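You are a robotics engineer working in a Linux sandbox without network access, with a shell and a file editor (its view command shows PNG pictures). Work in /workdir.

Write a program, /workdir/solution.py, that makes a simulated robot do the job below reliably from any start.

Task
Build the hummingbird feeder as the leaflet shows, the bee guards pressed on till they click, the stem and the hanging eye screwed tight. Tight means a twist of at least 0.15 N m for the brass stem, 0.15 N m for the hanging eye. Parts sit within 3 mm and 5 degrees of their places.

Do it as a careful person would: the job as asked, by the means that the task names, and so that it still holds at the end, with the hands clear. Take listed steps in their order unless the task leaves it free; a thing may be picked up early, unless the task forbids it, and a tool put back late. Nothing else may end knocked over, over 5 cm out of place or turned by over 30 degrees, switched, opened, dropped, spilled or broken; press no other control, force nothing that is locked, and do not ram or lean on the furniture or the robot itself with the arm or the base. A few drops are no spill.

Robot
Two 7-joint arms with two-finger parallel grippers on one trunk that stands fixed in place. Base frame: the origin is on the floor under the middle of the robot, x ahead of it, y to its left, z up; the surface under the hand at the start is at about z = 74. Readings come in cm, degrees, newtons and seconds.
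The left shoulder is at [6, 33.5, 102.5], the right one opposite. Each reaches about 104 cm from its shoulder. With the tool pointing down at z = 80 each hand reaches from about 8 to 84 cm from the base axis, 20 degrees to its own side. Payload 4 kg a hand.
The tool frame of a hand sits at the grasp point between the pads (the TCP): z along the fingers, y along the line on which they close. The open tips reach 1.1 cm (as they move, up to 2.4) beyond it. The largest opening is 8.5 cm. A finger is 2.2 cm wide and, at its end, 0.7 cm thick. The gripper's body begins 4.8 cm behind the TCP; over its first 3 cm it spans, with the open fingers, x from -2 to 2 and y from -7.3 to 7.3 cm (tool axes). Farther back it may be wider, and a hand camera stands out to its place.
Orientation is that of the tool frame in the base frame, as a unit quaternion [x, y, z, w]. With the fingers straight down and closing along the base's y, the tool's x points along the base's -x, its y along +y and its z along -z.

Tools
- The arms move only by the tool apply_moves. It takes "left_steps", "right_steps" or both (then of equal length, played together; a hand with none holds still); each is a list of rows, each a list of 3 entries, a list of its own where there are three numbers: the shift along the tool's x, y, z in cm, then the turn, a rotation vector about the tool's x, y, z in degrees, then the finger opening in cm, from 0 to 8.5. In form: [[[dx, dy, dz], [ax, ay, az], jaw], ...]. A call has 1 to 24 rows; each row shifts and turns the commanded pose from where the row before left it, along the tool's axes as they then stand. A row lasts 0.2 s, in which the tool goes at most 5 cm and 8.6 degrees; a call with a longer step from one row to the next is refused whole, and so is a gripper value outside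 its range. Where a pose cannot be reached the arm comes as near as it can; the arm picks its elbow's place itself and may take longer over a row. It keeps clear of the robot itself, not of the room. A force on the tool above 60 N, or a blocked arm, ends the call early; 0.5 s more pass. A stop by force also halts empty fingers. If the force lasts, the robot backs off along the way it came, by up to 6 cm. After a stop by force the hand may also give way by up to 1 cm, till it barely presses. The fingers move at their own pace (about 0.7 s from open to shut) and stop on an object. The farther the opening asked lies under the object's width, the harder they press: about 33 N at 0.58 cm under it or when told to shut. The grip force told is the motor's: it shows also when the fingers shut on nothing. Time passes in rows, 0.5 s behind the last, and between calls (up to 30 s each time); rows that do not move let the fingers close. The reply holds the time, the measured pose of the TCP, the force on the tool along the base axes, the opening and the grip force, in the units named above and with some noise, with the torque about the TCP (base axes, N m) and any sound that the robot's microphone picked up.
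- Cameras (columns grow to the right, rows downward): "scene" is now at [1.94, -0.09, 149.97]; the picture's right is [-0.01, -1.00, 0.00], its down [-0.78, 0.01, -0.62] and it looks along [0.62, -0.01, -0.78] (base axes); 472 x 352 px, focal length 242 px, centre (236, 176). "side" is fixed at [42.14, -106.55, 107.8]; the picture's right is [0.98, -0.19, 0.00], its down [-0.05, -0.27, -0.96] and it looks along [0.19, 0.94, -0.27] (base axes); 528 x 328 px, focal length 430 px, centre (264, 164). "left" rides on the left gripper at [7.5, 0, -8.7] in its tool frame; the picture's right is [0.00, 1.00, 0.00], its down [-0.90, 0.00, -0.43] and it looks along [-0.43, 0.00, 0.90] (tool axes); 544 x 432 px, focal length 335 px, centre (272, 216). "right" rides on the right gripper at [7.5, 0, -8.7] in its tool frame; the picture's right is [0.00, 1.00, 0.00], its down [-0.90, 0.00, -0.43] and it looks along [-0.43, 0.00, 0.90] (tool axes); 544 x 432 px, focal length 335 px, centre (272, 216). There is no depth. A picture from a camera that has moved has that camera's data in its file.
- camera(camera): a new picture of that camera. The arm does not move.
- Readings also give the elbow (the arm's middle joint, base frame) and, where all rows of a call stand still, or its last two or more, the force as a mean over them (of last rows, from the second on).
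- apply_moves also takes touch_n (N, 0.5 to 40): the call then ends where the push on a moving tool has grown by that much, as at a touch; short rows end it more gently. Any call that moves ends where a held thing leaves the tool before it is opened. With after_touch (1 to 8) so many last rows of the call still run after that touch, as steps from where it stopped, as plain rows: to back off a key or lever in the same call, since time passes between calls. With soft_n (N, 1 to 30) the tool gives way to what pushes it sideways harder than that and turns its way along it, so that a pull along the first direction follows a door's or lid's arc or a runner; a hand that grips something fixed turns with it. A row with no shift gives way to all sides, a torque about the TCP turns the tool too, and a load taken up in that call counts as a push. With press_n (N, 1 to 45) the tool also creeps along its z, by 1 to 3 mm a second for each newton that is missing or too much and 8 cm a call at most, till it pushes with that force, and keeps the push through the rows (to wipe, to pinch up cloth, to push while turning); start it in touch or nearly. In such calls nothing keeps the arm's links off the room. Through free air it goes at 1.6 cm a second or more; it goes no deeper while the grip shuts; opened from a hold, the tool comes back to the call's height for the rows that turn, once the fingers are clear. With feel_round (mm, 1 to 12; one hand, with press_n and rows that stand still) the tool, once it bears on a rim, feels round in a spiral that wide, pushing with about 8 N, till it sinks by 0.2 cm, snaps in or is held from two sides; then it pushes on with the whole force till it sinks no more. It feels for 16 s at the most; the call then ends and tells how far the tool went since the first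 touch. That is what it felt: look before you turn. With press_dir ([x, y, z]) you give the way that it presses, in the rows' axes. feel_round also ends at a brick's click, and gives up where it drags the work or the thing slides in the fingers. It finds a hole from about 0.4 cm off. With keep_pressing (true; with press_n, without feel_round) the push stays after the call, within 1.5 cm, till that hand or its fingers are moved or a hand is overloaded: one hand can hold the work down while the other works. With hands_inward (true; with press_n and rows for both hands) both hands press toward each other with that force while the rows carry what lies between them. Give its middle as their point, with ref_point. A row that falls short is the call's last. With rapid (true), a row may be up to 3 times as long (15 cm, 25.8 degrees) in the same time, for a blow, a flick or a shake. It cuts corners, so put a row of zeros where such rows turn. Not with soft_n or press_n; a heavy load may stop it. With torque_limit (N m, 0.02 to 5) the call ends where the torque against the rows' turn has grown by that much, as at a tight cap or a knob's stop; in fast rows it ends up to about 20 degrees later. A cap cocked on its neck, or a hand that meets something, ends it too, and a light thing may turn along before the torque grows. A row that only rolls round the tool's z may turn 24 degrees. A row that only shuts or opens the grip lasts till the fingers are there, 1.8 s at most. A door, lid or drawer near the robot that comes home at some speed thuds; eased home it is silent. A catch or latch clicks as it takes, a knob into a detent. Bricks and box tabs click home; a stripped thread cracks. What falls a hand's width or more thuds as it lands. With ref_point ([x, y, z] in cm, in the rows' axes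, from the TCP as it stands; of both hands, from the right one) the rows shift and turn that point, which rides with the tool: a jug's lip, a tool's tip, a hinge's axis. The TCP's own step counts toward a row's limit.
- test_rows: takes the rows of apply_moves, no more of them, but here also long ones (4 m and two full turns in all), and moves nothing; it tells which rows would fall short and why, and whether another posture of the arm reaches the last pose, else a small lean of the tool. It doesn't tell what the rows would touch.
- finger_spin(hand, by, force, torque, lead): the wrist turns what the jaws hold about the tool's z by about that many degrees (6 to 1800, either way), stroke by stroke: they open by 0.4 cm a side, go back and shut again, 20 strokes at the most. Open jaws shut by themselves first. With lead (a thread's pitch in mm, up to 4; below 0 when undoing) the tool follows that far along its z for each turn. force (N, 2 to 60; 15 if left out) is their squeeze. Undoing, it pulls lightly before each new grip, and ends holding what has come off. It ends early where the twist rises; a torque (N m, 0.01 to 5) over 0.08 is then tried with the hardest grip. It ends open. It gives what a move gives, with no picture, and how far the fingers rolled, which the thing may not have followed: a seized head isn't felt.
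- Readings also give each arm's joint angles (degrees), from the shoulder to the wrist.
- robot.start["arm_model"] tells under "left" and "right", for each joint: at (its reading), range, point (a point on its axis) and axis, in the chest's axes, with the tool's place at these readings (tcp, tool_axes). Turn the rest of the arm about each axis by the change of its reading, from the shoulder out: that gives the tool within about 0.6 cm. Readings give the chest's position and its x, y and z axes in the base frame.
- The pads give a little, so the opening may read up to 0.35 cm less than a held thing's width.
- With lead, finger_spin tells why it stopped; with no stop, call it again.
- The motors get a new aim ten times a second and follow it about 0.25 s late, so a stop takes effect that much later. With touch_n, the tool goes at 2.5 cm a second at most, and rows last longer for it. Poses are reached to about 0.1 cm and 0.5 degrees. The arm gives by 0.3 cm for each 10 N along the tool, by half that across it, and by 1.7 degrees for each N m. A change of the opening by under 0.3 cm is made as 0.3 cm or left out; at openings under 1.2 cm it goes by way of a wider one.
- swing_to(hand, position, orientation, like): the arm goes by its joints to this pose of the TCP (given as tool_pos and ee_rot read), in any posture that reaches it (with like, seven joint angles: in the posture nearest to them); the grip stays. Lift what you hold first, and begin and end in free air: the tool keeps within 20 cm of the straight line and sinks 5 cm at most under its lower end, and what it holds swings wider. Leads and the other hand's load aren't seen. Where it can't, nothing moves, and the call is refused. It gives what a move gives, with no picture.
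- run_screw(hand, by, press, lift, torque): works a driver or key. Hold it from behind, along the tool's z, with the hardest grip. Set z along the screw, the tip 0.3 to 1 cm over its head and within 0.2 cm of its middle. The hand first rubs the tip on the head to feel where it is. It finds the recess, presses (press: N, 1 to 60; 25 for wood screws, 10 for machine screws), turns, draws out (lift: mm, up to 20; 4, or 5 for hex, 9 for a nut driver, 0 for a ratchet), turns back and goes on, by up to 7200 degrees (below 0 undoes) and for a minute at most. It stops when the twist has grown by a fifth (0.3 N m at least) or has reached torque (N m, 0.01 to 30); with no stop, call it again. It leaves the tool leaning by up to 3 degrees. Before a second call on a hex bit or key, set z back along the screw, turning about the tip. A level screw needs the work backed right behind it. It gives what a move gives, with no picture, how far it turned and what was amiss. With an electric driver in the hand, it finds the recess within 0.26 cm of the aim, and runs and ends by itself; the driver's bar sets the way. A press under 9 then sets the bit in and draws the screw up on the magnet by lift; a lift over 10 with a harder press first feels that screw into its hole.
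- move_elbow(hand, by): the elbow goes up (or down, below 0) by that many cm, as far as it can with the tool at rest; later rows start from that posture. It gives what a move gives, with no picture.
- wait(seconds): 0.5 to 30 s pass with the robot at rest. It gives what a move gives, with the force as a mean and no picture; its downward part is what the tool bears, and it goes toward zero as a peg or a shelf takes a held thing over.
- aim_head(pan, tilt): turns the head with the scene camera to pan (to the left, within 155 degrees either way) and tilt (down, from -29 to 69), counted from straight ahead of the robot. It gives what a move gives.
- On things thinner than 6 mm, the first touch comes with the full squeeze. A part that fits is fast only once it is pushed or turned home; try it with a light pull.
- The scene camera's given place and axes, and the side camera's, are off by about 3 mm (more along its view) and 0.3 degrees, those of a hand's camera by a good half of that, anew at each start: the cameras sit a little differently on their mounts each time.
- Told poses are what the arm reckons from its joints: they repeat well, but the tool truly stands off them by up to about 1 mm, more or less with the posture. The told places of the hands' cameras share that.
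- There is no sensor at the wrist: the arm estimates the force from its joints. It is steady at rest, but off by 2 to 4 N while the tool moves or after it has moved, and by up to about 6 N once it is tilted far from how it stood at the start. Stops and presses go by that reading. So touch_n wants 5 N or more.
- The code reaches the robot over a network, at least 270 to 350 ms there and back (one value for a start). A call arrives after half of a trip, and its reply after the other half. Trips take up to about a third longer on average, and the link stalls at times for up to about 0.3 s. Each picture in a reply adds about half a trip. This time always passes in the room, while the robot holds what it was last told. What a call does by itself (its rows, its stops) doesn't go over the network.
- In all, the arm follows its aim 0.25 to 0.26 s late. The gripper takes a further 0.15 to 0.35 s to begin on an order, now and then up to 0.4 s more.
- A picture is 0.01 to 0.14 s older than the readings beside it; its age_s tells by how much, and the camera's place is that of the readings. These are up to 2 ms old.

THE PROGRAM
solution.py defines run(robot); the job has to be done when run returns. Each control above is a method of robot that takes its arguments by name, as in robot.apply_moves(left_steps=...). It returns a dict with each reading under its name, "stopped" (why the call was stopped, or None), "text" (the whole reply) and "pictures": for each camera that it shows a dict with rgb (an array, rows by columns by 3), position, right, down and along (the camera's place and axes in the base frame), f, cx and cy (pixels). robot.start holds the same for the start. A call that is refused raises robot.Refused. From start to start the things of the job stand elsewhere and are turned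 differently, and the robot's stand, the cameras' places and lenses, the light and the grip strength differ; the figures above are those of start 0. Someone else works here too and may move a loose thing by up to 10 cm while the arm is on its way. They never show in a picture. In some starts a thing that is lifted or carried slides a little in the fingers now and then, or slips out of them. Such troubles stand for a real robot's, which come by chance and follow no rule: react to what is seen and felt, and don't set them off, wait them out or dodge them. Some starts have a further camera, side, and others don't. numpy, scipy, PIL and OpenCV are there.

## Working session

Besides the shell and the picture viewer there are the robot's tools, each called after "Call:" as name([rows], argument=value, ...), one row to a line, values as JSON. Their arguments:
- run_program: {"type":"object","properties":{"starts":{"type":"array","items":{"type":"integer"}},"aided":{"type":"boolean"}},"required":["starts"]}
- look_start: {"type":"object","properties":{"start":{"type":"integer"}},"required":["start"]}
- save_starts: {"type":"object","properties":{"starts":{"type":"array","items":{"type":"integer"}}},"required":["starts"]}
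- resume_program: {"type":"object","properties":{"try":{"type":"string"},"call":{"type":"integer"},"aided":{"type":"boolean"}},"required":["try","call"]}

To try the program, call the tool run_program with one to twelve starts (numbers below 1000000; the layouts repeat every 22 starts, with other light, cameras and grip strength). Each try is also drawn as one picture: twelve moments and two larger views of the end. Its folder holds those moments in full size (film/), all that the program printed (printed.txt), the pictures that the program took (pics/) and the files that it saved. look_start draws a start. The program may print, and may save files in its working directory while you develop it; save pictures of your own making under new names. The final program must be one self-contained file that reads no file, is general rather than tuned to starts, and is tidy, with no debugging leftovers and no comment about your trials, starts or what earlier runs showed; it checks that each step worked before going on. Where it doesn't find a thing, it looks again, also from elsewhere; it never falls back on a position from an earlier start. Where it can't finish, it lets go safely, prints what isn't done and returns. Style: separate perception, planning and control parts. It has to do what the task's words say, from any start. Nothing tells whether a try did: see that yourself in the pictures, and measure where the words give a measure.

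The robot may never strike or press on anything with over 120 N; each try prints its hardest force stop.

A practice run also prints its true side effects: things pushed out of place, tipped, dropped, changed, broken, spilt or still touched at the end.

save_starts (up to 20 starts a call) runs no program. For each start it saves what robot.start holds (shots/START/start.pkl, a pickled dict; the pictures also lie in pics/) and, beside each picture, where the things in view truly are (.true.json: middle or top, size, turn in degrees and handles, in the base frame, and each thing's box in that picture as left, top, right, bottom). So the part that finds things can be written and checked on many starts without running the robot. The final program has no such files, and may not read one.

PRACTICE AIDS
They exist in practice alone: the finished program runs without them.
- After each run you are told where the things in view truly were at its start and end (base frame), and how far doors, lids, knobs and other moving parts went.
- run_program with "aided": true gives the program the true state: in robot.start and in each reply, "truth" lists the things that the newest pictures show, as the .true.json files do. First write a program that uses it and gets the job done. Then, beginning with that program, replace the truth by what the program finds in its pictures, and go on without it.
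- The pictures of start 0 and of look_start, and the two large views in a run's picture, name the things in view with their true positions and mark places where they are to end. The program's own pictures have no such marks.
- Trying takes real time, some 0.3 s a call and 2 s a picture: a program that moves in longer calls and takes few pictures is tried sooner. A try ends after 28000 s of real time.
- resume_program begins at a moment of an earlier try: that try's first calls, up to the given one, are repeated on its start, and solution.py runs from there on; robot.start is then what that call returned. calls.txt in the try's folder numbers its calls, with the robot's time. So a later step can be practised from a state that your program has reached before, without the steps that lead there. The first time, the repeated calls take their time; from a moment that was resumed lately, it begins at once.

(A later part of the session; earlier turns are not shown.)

```bash
cd /workdir; sed -n 420,790p src/b_perception.py
```

```text
        for tilt, direction in attitudes(kind):
            height = Part(kind, resting(kind, (0, 0), tilt, direction)).middle[2]
            place = view.on_level(middle, height) if span < 11 else (spots.min(axis=0) + spots.max(axis=0)) / 2
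            parts.append(Part(kind, resting(kind, place, tilt, direction)))
        parts.sort(key=lambda part: -view.overlap(part.shape, part.pose, blob))
        lying = [part for part in parts if part.lying]
        tries = [*[part for part in parts if part.standing][:1], *[part for part in parts if part.inverted][:1],
                 *lying[:2], *[part for part in lying if part.pose[:3, 2] @ lying[0].pose[:3, 2] < -0.5][:2]]
        guesses += [sharpen(view, settle(view, kind, part.pose, blob, max(4, np.ptp(pixels) / 20))) for part in tries]
    lead = 0.04 if view.scale(spots[0]) > 13 else 0.2
    return max(guesses, default=None, key=lambda part: part.quality + lead * (
        part.lying if part.kind in THREAD_TRAVEL else part.standing))


def find_parts(view, covered=None):
    """The loose parts that lie on the table in this view."""
    view = view.without(covered)
    found = []
    for colour in ("red", "pale", "white", "gold"):
        mask = (view.masks[colour] & ~view.hidden).astype(np.uint8)
        if colour in ("pale", "white"):
            mask = cv2.morphologyEx(mask, cv2.MORPH_OPEN, np.ones((3, 3), np.uint8))
        count, labels, stats, middles = cv2.connectedComponentsWithStats(grow(mask, 1).astype(np.uint8))
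        labels *= mask
        steep = gap(view.on_level(middles, TABLE), view.eye) < 1.7 * (view.eye[2] - TABLE)
        for label in (label for label in range(1, count) if stats[label, 4] > 70 and steep[label]):
            corner, extent = stats[label, :2], stats[label, 2:4]
            near, window = view.crop(corner - 12 - extent // 3, corner + extent + 12 + extent // 3)
            blob = labels[window] == label
            if colour in ("pale", "white"):
                blob = ndimage.binary_fill_holes(blob)
            rim = grow(blob, 4) & ~grow(blob, 2) & ~near.hidden
            if near.masks["table"][rim].sum() <= 0.6 * rim.sum():
                continue
            part = identify(near, blob, [kind for kind in COLOUR if COLOUR[kind] == colour])
            if part and part.quality > 0.5:
                seen = view.share_seen(part.shape, part.pose)
                if seen > (0.55 if part.kind in BIG else 0.9):
                    part.quality *= seen
                    found.append(part)
    return found


def measure_held(view, part):
    """The pose of a part between the fingers, free to have shifted on the level; None if it isn't made out."""
    if part.kind in (*HOLES, "guard") and part.standing:
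        return by_its_mark(view, part)
    shapes = {"dish": [ROD], "stem": [part.shape, STEM_OVER_RED]}.get(part.kind, [part.shape])
    mask = view.masks["gold" if part.kind == "dish" else COLOUR[part.kind]]
    guess = find_ring(view, part.pose, 2).pose if part.kind == "ring" else part.pose
    pose, quality = max((view.fit(shape, guess, mask, reach=6) for shape in shapes), key=lambda fit: fit[1])
    return pose if quality > 0.4 else None


def has_slid(view, part):
    """Whether a held part has moved in the fingers; one that sinks seems to come toward the camera."""
    pose = measure_held(view, part)
    if pose is None:
        return True
    moved = place_of(pose) - place_of(part.pose)
    return moved @ view.tool[:3, 0] > 0.22 or np.linalg.norm(moved) > 0.55


class Feeder:
    """What has been built so far: where it stands and how it is turned (port 0 lies on its x)."""

    def __init__(self, place):
        self.pose = upright(place, TABLE)
        self.fitted = {"dish": np.eye(4)}
        self.ports = [0] * 5

    @property
    def place(self):
        return place_of(self.pose)

    def seat(self, kind, port=None):
        offset = 0 * X if port is None else PORT_RADIUS * heading(72 * port)
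        return self.pose @ shift(offset + SEAT[kind] * Z)

    def part(self, kind):
        return Part(kind, self.pose @ self.fitted[kind])

    def add(self, kind, pose=None, port=None):
        """Enters a part on its seat, turned as in the given pose."""
        if port is None:
            spin = 0 if pose is None else azimuth(pose[:3, 0]) - azimuth(self.pose[:3, 0])
            self.fitted[kind] = shift(SEAT[kind] * Z) @ turn(Z, spin * (kind != "cover"))
        else:
            self.ports[port] += 1

    def drop(self, kind, port):
        if port is None:
            del self.fitted[kind]
        else:
            self.ports[port] -= 1

    def count(self, kind):
        return sum(part.kind == kind for part in self.parts())

    def free_ports(self, kind):
        if kind not in ON_PORT:
            return [None]
        return [port for port, count in enumerate(self.ports) if count == ON_PORT.index(kind)]

    def marks(self, port):
        """The points that have to be seen to find a port or the axis."""
        if port is None:
            return carry(self.pose, np.vstack(self.brass()))
        return carry(self.seat("cover", port), circle(0.6, PORT_TOP))

    def parts(self):
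        return [self.part(kind) for kind in self.fitted] + [
            Part(kind, self.seat(kind, port)) for port, count in enumerate(self.ports) for kind in ON_PORT[:count]]

    def room_to(self, part):
        """How far a part is from the feeder's outline, as seen from above."""
        return gap(part.points, self.place).min() - max(RADIUS[kind] for kind in self.fitted)

    def silhouette(self, view):
        shapes = [carry(part.pose, piece) for part in self.parts() if part.kind != "ring" for piece in part.shape]
        if "ring" in self.fitted:
            shapes.append(carry(self.pose, drum(PERCH_RADIUS + 0.3, 2.5, 3.1)))
        return grow(view.draw(shapes, np.eye(4)), 4)

    def correct(self, pose):
        """Takes a better pose of the dish and the cover, with the ring left where it was seen."""
        if "ring" in self.fitted:
            self.fitted["ring"] = inverse(pose) @ self.part("ring").pose
        self.pose = pose

    def follow(self, view):
        """Finds the feeder again: by the perch ring once that is on, and then by the brass on its axis."""
        if "ring" in self.fitted:
            ring = find_ring(view, self.part("ring").pose)
            if ring.quality < 0.45:
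                return self.centre_on_brass(view, 1.0)
            self.pose = ring.pose @ inverse(self.fitted["ring"])
            self.centre_on_brass(view, 0.35)
            return True
        if self.centre_on_brass(view, 1.0):
            return True
        dish = find_dish(view, self.place)
        if dish.quality > 0.5 and gap(dish.middle, self.place) > 0.5:
            self.pose = dish.pose
        return self.centre_on_brass(view, 1.5)

    def brass(self):
        """The shape of the thread that stands out on top, in the feeder's frame."""
        top = max(self.fitted, key=lambda kind: self.fitted[kind][2, 3])
        if top == "stem":
            return [carry(self.fitted[top], piece) for piece in SHAPES[top][2:]]
        if top == "moat":
            return [drum(0.25, SEAT["eye"], ENTRY["eye"])]
        return [drum(0.25, SEAT["stem"], ENTRY["stem"])] if top == "cover" else ROD

    def centre_on_brass(self, view, limit):
        if "eye" in self.fitted or view.share_seen(self.brass(), self.pose) < 0.95:
            return False
        pose, quality = view.fit(self.brass(), self.pose, view.masks["gold"], reach=6)
        if quality < 0.55 or gap(place_of(pose), self.place) > limit:
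            return False
        self.correct(pose)
        return True

    def find_ports(self, view):
        """Turns the feeder's frame to the ports, by their dots, flowers and guards; tells whether they were seen."""
        spins = azimuth(self.pose[:3, 0]) + np.arange(-36, 36, 0.5)
        spots = self.place + [[PORT_RADIUS * heading(spin + 72 * port) for port in range(5)] for spin in spins]
        grid, contrast = view.spot_contrast(self.place + (SEAT["cover"] + PORT_TOP) * Z, *PORT_DOT, PORT_RADIUS + 0.4)
        cells = (spots - grid[0, 0]) / (grid[1, 1] - grid[0, 0] + Z)
        dots = sample(ndimage.gaussian_filter(ndimage.maximum_filter(contrast.clip(0), 5), 2), cells[..., 1::-1])

        def showing(kind, radius, height):
            pixels = view.project(spots[:, :, None] + circle(radius, SEAT[kind] + height))
            return (sample(view.masks[COLOUR[kind]], pixels, 0) & view.clear(pixels)).mean(axis=2)

        tops = np.where(np.equal(self.ports, 2), showing("guard", 0.7, 0.8), np.minimum(dots / 0.15, 1))
        score = ndimage.gaussian_filter1d((tops + showing("flower", 1.2, 1.2)).mean(axis=1), 3, mode="wrap")
        seen = score.max() > np.median(score) + 0.18
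        if seen:
            self.correct(upright(self.place, TABLE, spins[score.argmax()]))
        return seen

    def find_eye(self, view):
        """Sees which way the eye's ring faces; tells whether it was seen."""
        guesses = [self.seat("eye") @ turn(Z, spin) for spin in range(0, 180, 30)]
        fits = [view.fit(SHAPES["eye"][1:], pose, view.masks["gold"], (Z,), (Z,)) for pose in guesses]
        pose, quality = max(fits, key=lambda fit: fit[1])
        self.add("eye", pose)
        return quality > 0.45

    def port_place(self, view, port):
        """Where a port's dot is seen, or else where it should be."""
        self.find_ports(view)
        top = self.seat("cover", port)[:3, 3] + PORT_TOP * Z
        dot, contrast = view.dark_spot(top, *PORT_DOT, 0.4)
        return dot if contrast > 0.12 else top

    def port_shows(self, view, port):
        """How many parts a port is seen to bear; None where it is hidden."""
        tall = [carry(part.pose, piece) for part in self.parts() if part.kind in ("stem", "moat", "eye")
                for piece in part.shape]
        view = view.without(grow(view.draw(tall, np.eye(4)), 2) if tall else None)
        gold = view.share("gold", carry(self.seat("guard", port), circle(0.6, 1.3)))
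        white = view.share("white", carry(self.seat("flower", port), circle(1.2, 1.2)))
        if gold is None or white is None:
            return None
        return 2 if gold > 0.7 else int(white > 0.6)

    def shows(self, view, kind, port):
        """Whether a part is seen on its seat."""
        if kind == "ring":
            ring = find_ring(view, self.part("ring").pose, 3)
            if not self.centre_on_brass(view, 1.5) or ring.quality < 0.6 or gap(ring.middle, self.place) > 0.3:
                return False
            self.fitted["ring"] = inverse(self.pose) @ ring.pose
            return True
        if not self.follow(view):
            return False
        if port is not None:
            self.find_ports(view)
            return self.port_shows(view, port) == self.ports[port]
        if kind == "moat":
            return (view.share("red", carry(self.seat("moat"), circle(0.65, 0.1))) or 0) > 0.75
        if kind == "stem":
            return self.centre_on_brass(view, 0.6)
        return self.find_ports(view) if kind == "cover" else self.find_eye(view)


class Scene:
    """What is known of the table top: the loose parts, the feeder, and the other things on it."""

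    CELLS = np.stack(np.meshgrid(np.arange(15.0, 116), np.arange(-85.0, 86), [TABLE], indexing="ij"), -1)[:, :, 0]

    def __init__(self):
        self.loose = []
        self.feeder = None
        self.viewed = np.zeros(self.CELLS.shape[:2], bool)
        self.bare = self.viewed.copy()
        self.room = np.zeros(self.CELLS.shape[:2])
        self.foreign = np.zeros((0, 3))
        self.failed_grasps = []

    def known(self, kind):
        return [part for part in self.loose if part.kind == kind]

    def needed(self, kind):
        return COUNT[kind] - (self.feeder.count(kind) if self.feeder else 0)

    def missing(self, kind):
        """Whether a part of this kind is neither fitted nor known to lie somewhere."""
        return len(self.known(kind)) < self.needed(kind)

    def likeliest(self, kind):
        """The best seen parts of a kind, as many as are still needed."""
        return sorted(self.known(kind), key=lambda part: -part.quality)[:self.needed(kind)]

    def remove(self, part):
        self.loose = [old for old in self.loose if old.kind != part.kind or gap(old.middle, part.middle) > 1.5]

    def note(self, view):
        """Brings the loose parts up to date with a view, and gives those seen in it."""
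        if self.feeder:
            view = view.without(self.feeder.silhouette(view))
        self.loose = [part for part in self.loose if (view.share("table", part.points) or 0) < 0.9]
        seen = [part for part in find_parts(view) if not (self.feeder and self.feeder.room_to(part) < 0)]
        for part in seen:
            part.detail = part.quality * view.scale(part.middle)
            same = [old for old in self.loose if gap(old.middle, part.middle) < (6 if old.kind == part.kind in BIG else 1.5)]
            if not any(old.detail > part.detail and gap(old.middle, part.middle) < 1 for old in same):
                self.loose = [old for old in self.loose if old not in same] + [part]
        return seen

    def chart(self, view):
        pixels = view.project(self.CELLS)
        clear = view.clear(pixels)
        self.viewed |= clear
        self.bare |= clear & sample(view.masks["table"], pixels, 0)

    def finish_chart(self):
        """Works out the free table top; what stands on it and is no part counts as tall."""
        top = self.bare.copy()
        for part in self.loose:
            top |= gap(self.CELLS, part.middle) < RADIUS[part.kind] + 2
        labels, _ = ndimage.label(ndimage.binary_opening(top))
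        top = ndimage.binary_fill_holes(labels == np.bincount(labels[labels > 0]).argmax())
        hull = cv2.convexHull(cv2.findNonZero(top.astype(np.uint8)))
        within = cv2.fillConvexPoly(np.zeros(top.shape, np.uint8), hull, 1) > 0
        foreign = ndimage.binary_opening(within & self.viewed & ~top, np.ones((3, 3)))
        edge = self.CELLS[foreign & ~ndimage.binary_erosion(foreign)]
        self.foreign = (edge + np.arange(1, 34, 2)[:, None, None] * Z).reshape(-1, 3)
        self.room = ndimage.distance_transform_edt(np.pad(top, 1))[1:-1, 1:-1]
        self.loose = [part for part in self.loose if self.room_at(part.middle[None]) > 1.5]

    def room_at(self, spots):
        """How far within the free table top these spots are."""
        return sample(self.room, (spots - self.CELLS[0, 0])[..., 1::-1])

    def beyond_table(self, view):
        """The pixels that don't show the table top or what is on it."""
        return self.room_at(view.on_level(np.indices(view.size)[::-1].transpose(1, 2, 0), TABLE)) < 2.5

    def relief(self, view, colour):
        """For each pixel, the top of the known piece that covers it, and whether that piece may show the colour."""
        parts = self.feeder.parts() + [part for part in self.loose if self.feeder.room_to(part) < 22]
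        pieces = [(carry(part.pose, piece), COLOUR[part.kind]) for part in parts for piece in part.shape]
        tops, alike = np.zeros(view.size), np.zeros(view.size, bool)
        for piece, own in sorted(pieces, key=lambda pair: pair[0][:, 2].max()):
            covered = view.draw([piece], np.eye(4))
            tops[covered] = piece[:, 2].max()
            alike[covered] = own in (colour, "gold") or own == "pale" and colour != "red"
        return tops, grow(alike, 3)

    def obstacles(self, but=()):
        """Points of everything on the table, but for the given loose parts and kinds of fitted parts."""
        parts = [part for part in self.loose if part not in but]
        parts += [part for part in (self.feeder.parts() if self.feeder else []) if part.kind not in but]
        return np.vstack([self.foreign] + [part.points for part in parts])


def carve(views, masks, reliefs, place, reach, ceiling):
    """The largest lump of space about the feeder that shows in two of the masks and is not seen to be empty."""
    across, up = np.arange(-reach, reach, 0.3), np.arange(0.3, ceiling, 0.3)
    cells = place + np.stack(np.meshgrid(across, across, up, indexing="ij"), -1)
    votes, empty = np.zeros(cells.shape[:3], int), gap(cells, place) > np.where(up < 8, reach, 6)
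    for view, mask, (tops, alike) in zip(views, masks, reliefs):
        pixels = view.project(cells)
        exposed = view.clear(pixels) & ~sample(alike, pixels, 0) & (sample(tops, pixels, 0) < cells[..., 2])
        shown = sample(grow(mask, 2), pixels, 0)
        votes += exposed & shown
        empty |= exposed & ~shown
    labels, count = ndimage.label((votes >= 2) & ~empty)
    weights = ndimage.sum_labels(np.maximum(votes - 1.7, 0), labels, np.arange(count + 1)) * (np.arange(count + 1) > 0)
    return cells[labels == weights.argmax()] if weights.max() > 30 else None


def find_stray(scene, views, kind):
    """A part that has come down on or beside the feeder, by views from several sides; None if there is none."""
    shape, core = SHAPES[kind], CLOUD[kind].mean(axis=0)
    views = [view.without(scene.beyond_table(view)) for view in views]
    reliefs = [scene.relief(view, COLOUR[kind]) for view in views]
    masks = [ndimage.binary_opening(view.masks[COLOUR[kind]] & ~alike & ~view.hidden)
             for view, (_, alike) in zip(views, reliefs)]
    lump = carve(views, masks, reliefs, scene.feeder.place, 16 + 1.3 * RADIUS[kind], SEAT[kind] + 4.5)
    if lump is None:
        return None
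    centre = (lump.min(axis=0) + lump.max(axis=0)) / 2 if kind == "ring" else lump.mean(axis=0)
    sights = [(view.without(grow(alike | (tops > centre[2] + 0.3), 2)), mask & grow(view.draw([lump], np.eye(4)), 4))
              for view, mask, (tops, alike) in zip(views, masks, reliefs)]

    def agreement(pose):
        return np.mean([view.overlap(shape, pose, mask) for view, mask in sights])

    poses = [shift(centre) @ turn(Z, direction) @ turn(Y, tilt) @ shift(-core) for tilt, direction in attitudes(kind)]
    poses = poses[:1] + sorted(poses[1:], key=agreement)[-4:]
    fits = [fit_shape(sights, shape, pose, (X, Y, Z), (X, Y, Z), 3 * RADIUS[kind], core) for pose in poses]
    pose, quality = max(fits, key=lambda fit: fit[1] + agreement(fit[0]))
    stray = Part(kind, pose, quality)
    on_cover = "cover" in scene.feeder.fitted and gap(stray.points, scene.feeder.place).max() < 8.5
    support = TABLE + on_cover * (SEAT["cover"] + PLATE_TOP)
    if stray.bottom < support + 0.5:
        stray.pose = shift((support - stray.bottom) * Z) @ pose
    return stray if quality > 0.35 else None
```

```bash
cd /workdir; cat src/c_planning.py
```

```text
# ======================================================================================
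# Planning
# ======================================================================================

SIDE = {"left": 1, "right": -1}
PARK_JOINTS = np.array([-47.6, 28.1, -45.7, 91.6, 21.1, 69.3, 87.7])
JOINT_MARGIN = 12
BEST_SITE = np.array([50.0, 0.0, TABLE])


@dataclass(frozen=True)
class Handle:
    """How a part is taken: where along its axis, the opening, its width there, and how low the tips go."""
    along: float
    opening: float
    width: float
    floor: float = 0.2


STANDING_HANDLE = {
    "dish": Handle(2.4, 3.4, 1.6, 1.6), "ring": Handle(PERCH_HEIGHT, 2.0, 0.72, 0.55),
    "cover": Handle(1.7, 4.2, 2.5, 1.1), "stem": Handle(7.0, 2.6, 0.5, 6.15),
    "flower": Handle(0.7, 4.8, 3.0, 0.25), "guard": Handle(0.9, 3.2, 1.6, 0.4),
    "moat": Handle(1.8, 6.4, 4.8, 1.0), "eye": Handle(3.35, 3.0, 0.45, 1.95)}
LYING_HANDLE = {
    "stem": Handle(3.1, 2.8, 0.8), "eye": Handle(0.45, 3.7, 2.2), "guard": Handle(0.8, 3.0, 1.6, 0.15),
    "moat": Handle(1.4, 6.4, 4.8), "flower": Handle(0.6, 4.8, 3.0)}
FLOWER_BY_FACES = Handle(0.6, 2.8, 1.2, 1.4)
TURNING_GRIP = {"stem": (12.8, 3.2), "eye": (18.4, 4.5)}
NUT_OPENING = 3.8


@dataclass
class Grasp:
    """A way to take a part, and what it is good for: to fit it, to tip it toward its foot, or just to move it."""
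    hand: str
    pose: np.ndarray
    handle: Handle
    purpose: str
    cost: float


def tool_pose(yaw, lean=0, roll=0):
    """Fingers down, the camera behind them as seen along yaw; a lean swings the tips that way."""
    return turn(Z, yaw) @ turn(Y, -lean) @ turn(X, roll) @ turn(Y, 180)


def split(poses):
    """Each tool pose's lean from straight down, as a rotation vector, and its yaw."""
    axis = np.cross(-Z, poses[:, :3, 2])
    size = np.linalg.norm(axis, axis=1, keepdims=True)
    lean = axis / np.maximum(size, 1e-9) * np.arctan2(size, -poses[:, 2, 2:3])
    ahead = Rotation.from_rotvec(-lean).apply(-poses[:, :3, 0])
    return lean, np.degrees(np.arctan2(ahead[:, 1], ahead[:, 0]))


def blend(starts, goals, shares, long_way=False):
    """Poses on the way from starts to goals, indexed by share and then by pair."""
    (lean0, yaw0), (lean1, yaw1) = split(starts), split(goals)
    swing = wrap(yaw1 - yaw0)
    swing = swing - np.where(long_way, np.copysign(360, swing), 0)
    shares = np.asarray(shares)[:, None, None]
    leans = Rotation.from_rotvec((lean0 + shares * (lean1 - lean0)).reshape(-1, 3))
    yaws = Rotation.from_rotvec(np.radians(yaw0[:, None] + shares * swing[:, None]).reshape(-1, 1) * Z)
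    poses = np.tile(np.eye(4), (len(shares), len(starts), 1, 1))
    poses[..., :3, :3] = ((leans * yaws).as_matrix() * [-1, 1, -1]).reshape(len(shares), -1, 3, 3)
    poses[..., :3, 3] = starts[:, :3, 3] + shares * (goals[:, :3, 3] - starts[:, :3, 3])
    return poses


def path(start, goal, stride, angle, eased=False):
    """Poses from a start (left out) to a goal, no farther apart than a stride and an angle."""
    rough = blend(start[None], goal[None], np.linspace(0, 1, 13))[:, 0]
    turned = 12 * max(np.linalg.norm(rotation_vector(inverse(a) @ b)) for a, b in zip(rough, rough[1:]))
    need = max(np.linalg.norm(place_of(goal) - place_of(start)) / stride, turned / angle)
    count = max(1, int(np.ceil(need)))
    speeds = np.r_[0.25, 0.6, np.ones(count - 1), 0.6, 0.25] if eased and need > 1 else np.ones(count)
    return blend(start[None], goal[None], np.cumsum(speeds) / speeds.sum())[:, 0]


class Chain:
    """The joints of one arm; foretells the postures that it takes as its tool is led along."""

    def __init__(self, model, chest):
        self.rest, self.limits = np.array(model["at"]), np.array(model["range"])
        self.points = carry(chest, model["point"])
        self.axes = np.array([unit(chest[:3, :3] @ axis) for axis in model["axis"]])
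        tool = shift(model["tcp"])
        tool[:3, :3] = Rotation.from_matrix(np.transpose(model["tool_axes"])).as_matrix()
        self.tool = chest @ tool
        self.shoulder = self.points[1]

    def forward(self, joints):
        """Tool poses and Jacobians (metres and radians) for a batch of postures."""
        frames = np.tile(np.eye(4), (len(joints), 1, 1))
        axes, points = [], []
        for axis, point, angles in zip(self.axes, self.points, np.radians(joints - self.rest).T):
            axes.append(frames[:, :3, :3] @ axis)
            points.append(frames[:, :3, :3] @ point + frames[:, :3, 3])
            step = np.tile(np.eye(4), (len(joints), 1, 1))
            step[:, :3, :3] = Rotation.from_rotvec(angles[:, None] * axis).as_matrix()
            step[:, :3, 3] = point - step[:, :3, :3] @ point
            frames = frames @ step
        frames = frames @ self.tool
        levers = (frames[:, :3, 3] - np.array(points)) / 100
        return frames, np.concatenate([np.cross(axes, levers), axes], axis=2).transpose(1, 2, 0)

    def room(self, joints):
        """For a batch of postures, the least angle left to the end of a joint or to a straight wrist."""
        return np.c_[joints - self.limits[:, 0], self.limits[:, 1] - joints, abs(joints[:, 5])].min(axis=1)

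    def follow(self, joints, route):
        """Leads postures along their routes; gives the last postures and the least room left to a joint's end."""
        margin, bend = np.full(len(joints), 90.0), np.sign(joints[:, 5])
        grace = np.maximum(5 - self.room(joints), 0)
        for goals in (*route, route[-1], route[-1]):
            poses, jacobians = self.forward(joints)
            twist = Rotation.from_matrix(goals[:, :3, :3] @ poses[:, :3, :3].transpose(0, 2, 1)).as_rotvec()
            error = np.c_[(goals[:, :3, 3] - poses[:, :3, 3]) / 100, twist]
            square = jacobians @ jacobians.transpose(0, 2, 1) + 1e-5 * np.eye(6)
            step = (jacobians.transpose(0, 2, 1) @ np.linalg.solve(square, error[..., None]))[..., 0]
            joints = joints + np.degrees(step).clip(-45, 45)
            margin = np.minimum.reduce([margin, self.room(joints), bend * joints[:, 5]])
        return joints, np.where(np.linalg.norm(error, axis=1) < 0.004, margin + grace, -90)

    def reach(self, joints, starts, goals, either_way=True):
        """Like follow, from starts to goals; where the last joint runs out, the tool may yaw the other way round."""
        count = len(goals)
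        joints, starts = np.broadcast_to(joints, (count, 7)), np.array(np.broadcast_to(starts, (count, 4, 4)))
        ends, margin = self.follow(joints, blend(starts, goals, np.arange(1, 13) / 12))
        again = np.flatnonzero((margin < 2) & (abs(ends[:, 6]) > 170) & either_way)
        if len(again):
            other, room = self.follow(joints[again], blend(starts[again], goals[again], np.arange(1, 21) / 20, True))
            better = room > margin[again]
            again = again[better]
            ends[again], margin[again] = other[better], room[better]
        return ends, margin


def strain(arm, *stages):
    """The cost of leading an arm through stages of poses, one pose each for every candidate.

    The first stage is reached either way round, the later ones the short way.  The cost is infinite
    where a joint would come too near its end.
    """
    joints, starts, cost = arm.joints, arm.pose, 0
    for number, goals in enumerate(map(np.array, stages)):
        ends, margin = arm.chain.reach(joints, starts, goals, number == 0)
        room = arm.chain.room(ends)
        cost = cost + np.where((margin < 3) | (room < JOINT_MARGIN), np.inf,
                               abs(ends - joints).sum(axis=1) / 100 + np.maximum(28 - room, 0) / 10)
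        joints, starts = ends, goals
    return cost


def clearance(pose, boxes, points):
    """The least distance from these boxes, given in the tool frame, to the points."""
    local = carry(inverse(pose), points[gap(points, place_of(pose)) < 32])
    boxes = np.array(boxes)
    local = local[np.all((local > boxes[..., 0].min(axis=0) - 3) & (local < boxes[..., 1].max(axis=0) + 3), axis=1)]
    outside = np.maximum(np.maximum(boxes[..., 0] - local[:, None], local[:, None] - boxes[..., 1]), 0)
    return np.sqrt((outside ** 2).sum(axis=2).min(initial=9))


def lowest(pose, boxes):
    """How high above the table the lowest corner of these boxes is."""
    return pose[2, 3] + (np.array(boxes) * pose[2, :3, None]).min(axis=2).sum(axis=1).min() - TABLE


def gripper_points(arm):
    return carry(arm.pose, cloud([box(*b) for b in gripper_boxes(arm.width)], 1.5))


def cheapest(costs, extra):
    """The index with the least sum of its cost and a costly, non-negative extra; None if all are infinite."""
    best, least = None, np.inf
    for index in np.argsort(costs):
        if costs[index] >= least:
            break
        total = costs[index] + extra(index)
        if total < least:
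            best, least = index, total
    return best, least


def crowding(distance, need=0.5):
    return np.inf if distance < need else 2 * max(0, need + 0.8 - distance)


def grip_pose(orientation, point, handle, centred=False):
    """The tool pose that has a point between the pads, with the fingertips as low as the handle allows."""
    toward_low_corner = 0 if centred else np.clip(-orientation[2, 0], -0.6, 0.6)
    pose = shift(point) @ orientation @ shift(-toward_low_corner * X)
    spare = min(lowest(pose, finger_boxes(width)[:2]) for width in (handle.width, handle.opening)) - handle.floor
    depth = max(spare / pose[2, 2], finger_end(handle.width) - 1.6)
    return pose @ shift(-depth * Z) if depth < finger_end(handle.width) - 0.15 else None


def handle_of(part):
    return (STANDING_HANDLE if part.standing else LYING_HANDLE)[part.kind]


def raising_grip(part, yaw=None):
    """The leaning grip with which a lying part can be tipped onto its foot, or an inverted one onto its side."""
    handle = handle_of(part)
    orientation = tool_pose(azimuth(-part.pose[:3, 2]) if yaw is None else yaw, 40 if part.kind == "stem" else 45)
    return grip_pose(orientation, carry(part.pose, handle.along * Z), handle, part.kind != "guard")


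def ways_to_take(part):
    """All (pose, handle, purpose, cost) by which a part might be taken."""
    kind, handle, ways = part.kind, handle_of(part), []
    point = carry(part.pose, handle.along * Z)
    if kind == "ring":
        for angle in np.add.outer(np.arange(5) * 72, (24, 36, 48)).ravel():
            out = part.pose[:3, :3] @ ((PERCH_RADIUS + 0.05) * heading(angle))
            ways += [(grip_pose(tool_pose(azimuth(out) + side), point + out, handle), "fit", 0) for side in (90, -90)]
    elif part.standing:
        yaws = azimuth(part.pose[:3, 1]) + np.array([0, 180]) if kind == "eye" else np.arange(0, 360, 15)
        for yaw, lean in itertools.product(yaws, (0, 8, -8, 15, -15, 24, -24, 32, -32, 40, -40)):
            direct = abs(lean) <= (0 if kind in THREAD_TRAVEL else 24 if kind in BIG else 15)
            ways.append((grip_pose(tool_pose(yaw, lean), point, handle), "fit" if direct else "bring",
                         abs(lean) / 5 + 12 * (not direct)))
    elif part.inverted:
        ways += [(raising_grip(part, yaw), "raise", 0) for yaw in range(0, 360, 15)]
        ways += [(grip_pose(tool_pose(yaw, lean), point, handle), "bring", 12 + abs(lean) / 5)
                 for yaw in range(0, 360, 15) for lean in (0, 15, -15, 30, -30)]
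    else:
        foot = azimuth(-part.pose[:3, 2])
        ways.append((raising_grip(part), "raise", 0))
        for flip, skew, lean, roll in itertools.product((0, 180), (0, 15, -15, 30, -30),
                                                        (0, 15, -15, 28, -28, 40, -40), (0, 12, -12)):
            ways.append((grip_pose(tool_pose(foot + flip + skew, lean, roll), point, handle), "bring",
                         12 + abs(lean) / 10 + abs(skew) / 6 + abs(roll) / 3))
    return [(pose, handle, purpose, cost) for pose, purpose, cost in ways if pose is not None]


def ways_to_rescue(part):
    """Ways to pick up a part that may lean among others: also less open, less deep or off its middle."""
    level = part.levelled()
    ways = [(pose, handle, cost % 12) for pose, handle, purpose, cost in ways_to_take(level) if purpose != "raise"]
    if part.kind == "flower" and level.lying:
        ways += [(grip_pose(tool_pose(azimuth(level.pose[:3, 2]) + side, lean), level.middle + 0.6 * Z, FLOWER_BY_FACES),
                  FLOWER_BY_FACES, 4 + abs(lean) / 10) for side in (90, -90) for lean in (0, 20, -20)]
    tip = part.pose @ inverse(level.pose)
    ways = [(tip @ shift(higher * Z) @ pose @ shift(aside * X), replace(handle, opening=handle.opening - narrower),
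             "rescue", cost + 3 * narrower + 6 * higher + 3 * abs(aside))
            for pose, handle, cost in ways if (tip @ pose)[2, 2] < -0.7
            for narrower, higher, aside in itertools.product((0, 0.8), (0, 0.4), (0, 0.5, -0.5))]
    return [way for way in ways if lowest(way[0], finger_boxes(way[1].width)[:2]) > part.bottom - TABLE + 0.1]


def lookout(part, pose):
    """Where the tool waits, turned as for the grasp, to have a last look at a part."""
    aside = (part.middle - place_of(pose)) * [0.7, 0.7, 0] * (part.kind == "ring")
    return shift(aside + (6 if part.kind in BIG else 1.5) * Z) @ pose @ shift(-6 * Z)


def centred(part, grasp, tool):
    """The pose of a part once the fingers, shutting at this tool pose, have drawn it to their middle."""
    across = tool[:3, 1]
    return shift(across * (across @ (place_of(tool) - place_of(grasp.pose))) * [1, 1, 0]) @ part.pose


def next_attitude(part, grasp):
    """How a part is to rest when it is put down from a grasp."""
    if grasp.purpose != "raise":
        return part.levelled().pose
    return turn(grasp.pose[:3, 1], 90) @ part.pose if part.inverted else np.eye(4)


def survey_poses(side, close):
    """Poses from which one camera sees all of its half of the table."""
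    height, rows, columns = ((24, ((40, 0), (57, 0), (74, 18)), (54, 36, 16, -2)) if close
                             else (32, ((48, 0), (65, 14)), (48, 28, 6)))
    return [shift([x, side * y, TABLE + height]) @ turn(Y, -lean) @ tool_pose(90 * side)
            for number, (x, lean) in enumerate(rows) for y in columns[::-1 if number % 2 else 1]]


def plan_look(arm, place, height, yaw, slant):
    """A pose from which the camera sees a place from above with about this lean, at the given yaw or an easy one."""
    poses, costs = [], []
    for angle, lean in itertools.product(range(0, 360, 30), (0, 15, -15, 30)):
        eye = np.array([*place[:2], TABLE + height + 8.7]) - np.tan(np.radians(15 + lean)) * (height + 8) * heading(angle)
        poses.append(shift(eye) @ tool_pose(angle, lean) @ shift([-7.5, 0, 8.7]))
        costs.append(abs(lean - slant) / 5 + (0 if yaw is None else abs(wrap(angle - yaw)) / 20))
    costs = costs + strain(arm, poses)
    return poses[costs.argmin()] if np.isfinite(costs.min()) else None


def nearly_same(pose, other):
    return gap(place_of(pose), place_of(other)) < 2.5 and np.sum(pose[:3, :3] * other[:3, :3]) > 2.8


def plan_grasp(arms, part, scene, hemmed_in=False):
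    """The best way for any of these arms to take a part; None if there is none."""
    ways = ways_to_rescue(part) if hemmed_in else ways_to_take(part)
    obstacles = scene.obstacles(but=[old for old in scene.loose if gap(old.middle, part.middle) < 1.5])
    obstacles = obstacles[obstacles[:, 2] > part.bottom + 0.1]
    options = []
    for arm in arms if ways else ():
        across = max(0, -SIDE[arm.hand] * part.middle[1])
        costs = strain(arm, [lookout(part, way[0]) for way in ways], [way[0] for way in ways])
        costs += [way[3] + across / 5 + (np.inf if across > 25 else 0) for way in ways]

        def cramped(index):
            pose, handle = ways[index][:2]
            boxes = gripper_boxes(handle.opening)
            if lowest(pose, boxes[4:]) < 0.8 or clearance(pose, boxes[8:], part.points) < 0.4:
                return np.inf
            end = finger_end(handle.width)
            boxes.append(((-1.1, 1.1), (-handle.opening / 2, handle.opening / 2), (end - 3.75, end)))
            stops = [shift(up * Z) @ pose for up in (0, 3, 6)] + [lookout(part, pose)]
            room = min(clearance(stop, boxes, obstacles) for stop in stops)
            return crowding(room, 0.1 if hemmed_in else 0.35) + 5 * sum(nearly_same(pose, old) for old in scene.failed_grasps)

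        index, cost = cheapest(costs, cramped)
        if index is not None:
            options.append(Grasp(arm.hand, *ways[index][:3], cost))
    return min(options, key=lambda grasp: grasp.cost, default=None)


def free_radius(scene, places):
    """How far each place is from the nearest thing on the table; the inside of the ring doesn't count as free."""
    rings = [gap(places, ring.middle) - PERCH_RADIUS for ring in scene.known("ring")]
    return np.min([cKDTree(scene.obstacles()[:, :2]).query(places[:, :2])[0], *rings], axis=0)


def plan_site(scene, dish):
    """Where to build the feeder, and the loose parts that are in the way there."""
    near = (gap(scene.CELLS, BEST_SITE) < 10) & (scene.room > 15)
    places = np.vstack([scene.CELLS[near], at_height(dish.pose, TABLE)[None, :3, 3]])
    costs = (gap(places, BEST_SITE) / 4) ** 2 + 1.5 * (np.arange(len(places)) < len(places) - 1)
    others = [part for part in scene.loose if part is not dish]
    spare = np.array([cKDTree(part.points[:, :2]).query(places[:, :2])[0] - (8.8 if part.kind == "ring" else 12.3)
                      for part in others])
    for part, room in zip(others, spare):
        costs += np.where(room < 0, 7 if part.kind in BIG else 4, 0.3 * np.maximum(2 - room, 0))
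    best = costs.argmin()
    return places[best], [part for part, room in zip(others, spare) if room[best] < 0]


def plan_push(arms, scene, part):
    """A hand, the pose in which its open fingers come up to the perch, and a push that takes the feeder to a good site.

    Where a part is given, the push leads away from it.
    """
    feeder, options, lengths = scene.feeder, [], np.arange(4, 16)
    rooms = [(old, 12.3) for old in scene.loose if old is not part] + [(part, 13.5)] * bool(part)
    obstacles = np.vstack([scene.obstacles()] + [old.points for old, _ in rooms])
    for yaw in azimuth(feeder.place - part.middle) + np.arange(-75, 76, 15) if part else range(0, 360, 15):
        sites = feeder.place + lengths[:, None] * heading(yaw)
        costs = lengths / 2 + (gap(sites, BEST_SITE) / 4) ** 2 + 4 * sum(
            np.maximum(room - gap(old.points[:, None], sites).min(axis=0), 0) for old, room in rooms)
        push = sites[costs.argmin()] - feeder.place
        start = upright(feeder.place - 11.9 * heading(yaw), TABLE + 3.2) @ tool_pose(yaw)
        stages = [shift(8 * Z) @ start], [start], [shift(push) @ start]
        cost = costs.min() + crowding(
            min(clearance(shift(up * Z) @ start, gripper_boxes(8.5), obstacles) for up in (0, 3, 6)), 0.3)
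        options += [(cost + strain(arm, *stages)[0], arm.hand, start, push) for arm in arms]
    cost, *plan = min(options, key=lambda option: option[0])
    return plan if np.isfinite(cost) else None


def plan_put_down(arm, scene, keep_off, place=None):
    """The tool pose that rests the held part on the given place, or else on a free one."""
    load, attitude = arm.load, arm.load.attitude
    obstacles = scene.obstacles()
    if place is None:
        cells = scene.CELLS[::2, ::2][scene.room[::2, ::2] > RADIUS[load.kind] + 6]
        spare = np.minimum(free_radius(scene, cells), gap(cells, keep_off) - 13) - RADIUS[load.kind]
        ranges = gap(cells, arm.chain.shoulder)
        worth = (gap(cells, place_of(arm.pose)) / 12 + gap(cells, keep_off) / 15 + np.maximum(abs(ranges - 52) - 8, 0) / 2
                 + np.maximum(7 - spare, 0) / 1.5 + np.maximum(8 - SIDE[arm.hand] * cells[:, 1], 0) / 5)
        order = [index for index in np.argsort(worth) if spare[index] > 2][:100:5]
        places = list(zip(cells[order], worth[order]))
    else:
        places = [(place, 0)]
    level = shift(-carry(attitude, HEIGHT[load.kind] / 2 * Z)) @ attitude
    level = shift((TABLE - carry(level, np.vstack(SHAPES[load.kind]))[:, 2].min()) * Z) @ level
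    boxes = gripper_boxes(load.release)
    poses, next_grips, costs = [], [], []
    for (spot, worth), spin in itertools.product(places, range(0, 360, 20)):
        rest = Part(load.kind, shift(spot * [1, 1, 0]) @ turn(Z, spin) @ level)
        pose = rest.pose @ inverse(load.pose)
        too_low = max(0, 0.1 - lowest(pose, finger_boxes(arm.width)[:2]), 0.6 - lowest(pose, boxes[4:]))
        poses.append(shift(too_low * Z) @ pose)
        next_grips.append(raising_grip(rest) if rest.lying else pose)
        costs.append(worth)
    if not poses:
        return None
    costs = costs + strain(arm, [shift(7 * Z) @ pose for pose in poses], poses) + strain(arm, next_grips) / 2
    index, _ = cheapest(costs, lambda i: crowding(clearance(poses[i], boxes, obstacles), 0.8) + crowding(
        min(clearance(next_grips[i] @ shift(-back * Z), boxes, obstacles) for back in (0, 6)), 1.2))
    return None if index is None else poses[index]


def plan_seating(arm, scene):
    """The tool pose that has the held part on its seat, and the port chosen (None on the feeder's axis)."""
    load, feeder = arm.load, scene.feeder
    options = [(feeder.seat(load.kind, port) @ turn(Z, spin) @ inverse(load.pose), port)
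               for port in feeder.free_ports(load.kind) for spin in range(0, 360, 8)]
    stages = [[shift(8 * Z) @ pose for pose, _ in options], [pose for pose, _ in options]]
    if load.kind in THREAD_TRAVEL:
        stages += [[turn(Z, angle, feeder.place) @ pose for pose, _ in options] for angle in (-95, -190)]
    costs = strain(arm, *stages) + [gap(place_of(pose), place_of(arm.pose)) / 6 for pose, _ in options]
    obstacles = scene.obstacles(but=["cover", "dish"] + ["stem", "moat"] * (load.kind in ("moat", "eye"))
                                + ["flower"] * (load.kind == "guard"))
    boxes = gripper_boxes(load.release)
    index, _ = cheapest(costs, lambda i: crowding(
        min(clearance(shift(up * Z) @ options[i][0], boxes, obstacles) for up in (0, 3, 6)), 0.3))
    return None if index is None else options[index]


def plan_hover(arm, scene, seated, marks):
    """A pose near the seat from which the camera sees the marked points past the held part."""
    load = arm.load
    entry = shift((ENTRY[load.kind] - SEAT[load.kind]) * Z) @ seated
    back, aside = unit(seated[:3, 0] * [-1, -1, 0]), seated[:3, 1]
    obstacles = scene.obstacles()
    poses, costs = [], []
    for up, backward, sideways in itertools.product((1.5, 2.5, 3.5, 4.5, 6, 8, 11), (0, 1.5, 3, 5),
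                                                    (0, 3, -3, 6, -6, 12, -12, 15, -15)):
        pose = shift(up * Z + backward * back + sideways * aside) @ entry
        pixels = load.view.project(carry(load.view.tool @ inverse(pose), marks))
        in_view = all(load.view.clear(pixels + side).all() for side in ((8, 8), (8, -8), (-8, 8), (-8, -8)))
        poses.append(pose)
        costs.append(up + 0.4 * backward + 0.4 * abs(sideways) + (0 if in_view else 50 - 2 * up))

    def in_the_way(index):
        way = path(at_height(entry, poses[index][2, 3]), poses[index], 1, 10)
        return crowding(min(clearance(step, arm.boxes, obstacles) for step in way), 1)

    index, _ = cheapest(costs + strain(arm, poses) / 4, in_the_way)
    return shift(6 * Z) @ entry if index is None else poses[index]


def plan_travel(arm, goal, obstacles, need):
    """The corners of a low way to a goal that goes up, across and down with the room needed; None if there is none."""
    start, boxes = arm.pose, arm.boxes
    need = min(need, max(clearance(goal, boxes, obstacles) - 0.1, 0.7))

    def free(pose):
        return lowest(pose, boxes) > 1.2 and clearance(pose, boxes, obstacles) > need

    def clear_lifts(pose):
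        least = next((up for up in range(25) if free(shift(up * Z) @ pose)), 25)
        return least + np.array([0, 3, 6, 10, 15])

    ways = np.array(list(itertools.product(clear_lifts(start), clear_lifts(goal), (0, 5, 11, 18), (0, 1))))
    firsts, seconds = (np.array([shift(up * Z) @ pose for up in ups]) for pose, ups in zip((start, goal), ways.T))
    middles = blend(firsts, seconds, [0.5], ways[:, 3] > 0)[0]
    middles[:, 2, 3] += ways[:, 2]
    corners = np.array([np.broadcast_to(start, firsts.shape), firsts, middles, seconds,
                        np.broadcast_to(goal, firsts.shape)])
    route = [poses for here, there, count in zip(corners, corners[1:], (3, 10, 10, 3))
             for poses in blend(here, there, np.arange(1, count + 1) / count)]
    ends, margin = arm.chain.follow(np.tile(arm.joints, (len(ways), 1)), route)
    costs = ways @ [1, 0.7, 1.2, 15] + np.where(margin < 2, np.inf, np.maximum(12 - margin, 0))
    index, _ = cheapest(costs + 2 * np.maximum(15 - arm.chain.room(ends), 0), lambda i: 0 if all(
        free(pose) for leg in (1, 2) for pose in path(corners[leg, i], corners[leg + 1, i], 1.5, 8)) else np.inf)
    if index is None:
        return None
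    return corners[[1, 2, 3, 4] if ways[index, 2:].any() else [1, 3, 4], index]


def plan_press(arm, scene, port):
    """The pose in which the shut fingertips rest on a guard that is home."""
    top = carry(scene.feeder.seat("guard", port), HEIGHT["guard"] * Z)
    ways = list(itertools.product(range(0, 360, 15), (0, 10, -10)))
    poses = [shift(top) @ tool_pose(yaw, lean) @ shift(-finger_end(0) * Z) for yaw, lean in ways]
    costs = strain(arm, [shift(4 * Z) @ pose for pose in poses], poses) + [abs(lean) / 2 for _, lean in ways]
    obstacles = scene.feeder.part("stem").points
    index, _ = cheapest(costs, lambda i: crowding(
        min(clearance(shift(up * Z) @ poses[i], gripper_boxes(0), obstacles) for up in (0, 3, 6)), 0.8))
    return None if index is None else poses[index]


def plan_turning_grip(arm, feeder, kind):
    """An upright pose on the stem's collar or the eye's ring from which the hand can give half a turn."""
    yaws = azimuth(feeder.part("eye").pose[:3, 1]) + np.array([0, 180]) if kind == "eye" else range(0, 360, 15)
    poses = [upright(feeder.place, TABLE + TURNING_GRIP[kind][0]) @ tool_pose(yaw) for yaw in yaws]
    costs = strain(arm, [shift(5 * Z) @ pose for pose in poses],
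                   *([turn(Z, angle, feeder.place) @ pose for pose in poses] for angle in (0, -95, -190)))
    return poses[costs.argmin()] if np.isfinite(costs.min()) else None


def plan_hold(arm, worker, scene):
    """The pose in which the shut fingertips bear on the cover, between two ports on the arm's own side."""
    feeder = scene.feeder
    obstacles = np.vstack([scene.obstacles(but=["cover", "dish"]), gripper_points(worker)])
    poses, costs = [], []
    for angle, skew, lean in itertools.product(azimuth(feeder.pose[:3, 0]) + 36 + 72 * np.arange(5),
                                               (0, 12, -12, 24, -24, 36, -36), (35, -35, 42, -42)):
        spot = feeder.place + 5.7 * heading(angle) + (SEAT["cover"] + PLATE_TOP) * Z
        corner = np.array([1.1 * np.sign(lean), 0, finger_end(0)])
        poses.append(shift(spot) @ tool_pose(angle + skew + 180 * (lean > 0), lean) @ shift(-corner))
        costs.append(abs(wrap(angle + skew - 90 * SIDE[arm.hand])) / 10 + abs(skew) / 12 + abs(lean - 35) / 12)
    costs = costs + strain(arm, [pose @ shift(-12 * Z) for pose in poses], poses)
    index, _ = cheapest(costs, lambda i: crowding(min(
        clearance(shift(up * Z) @ poses[i], gripper_boxes(0), obstacles) for up in (0, 2.5)), 0.3))
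    return None if index is None else poses[index]


def plan_nut_grip(arm, holder, scene, swing):
    """A leaning pose on the stem's nut, with the stem passing beside the palm, that can swing clockwise."""
    obstacles = np.vstack([scene.obstacles(but=["stem", "cover", "dish"]), gripper_points(holder)])
    nut = scene.feeder.place + (SEAT["stem"] + 0.85) * Z
    poses = [shift(nut) @ tool_pose(yaw, lean) @ shift([0.1 * -np.sign(lean), 0, -1.9])
             for yaw in range(0, 360, 10) for lean in (25, -25)]
    arcs = [[turn(Z, -swing * share, nut) @ pose for pose in poses] for share in (0, 0.5, 1)]
    costs = strain(arm, [shift(12 * Z) @ pose for pose in poses], *arcs)
    boxes = gripper_boxes(NUT_OPENING)
    index, _ = cheapest(costs, lambda i: crowding(min(
        clearance(shift(up * Z) @ arc[i], boxes, obstacles) for arc in arcs for up in (0, 5, 10)), 1.0))
    return None if index is None else poses[index]
```

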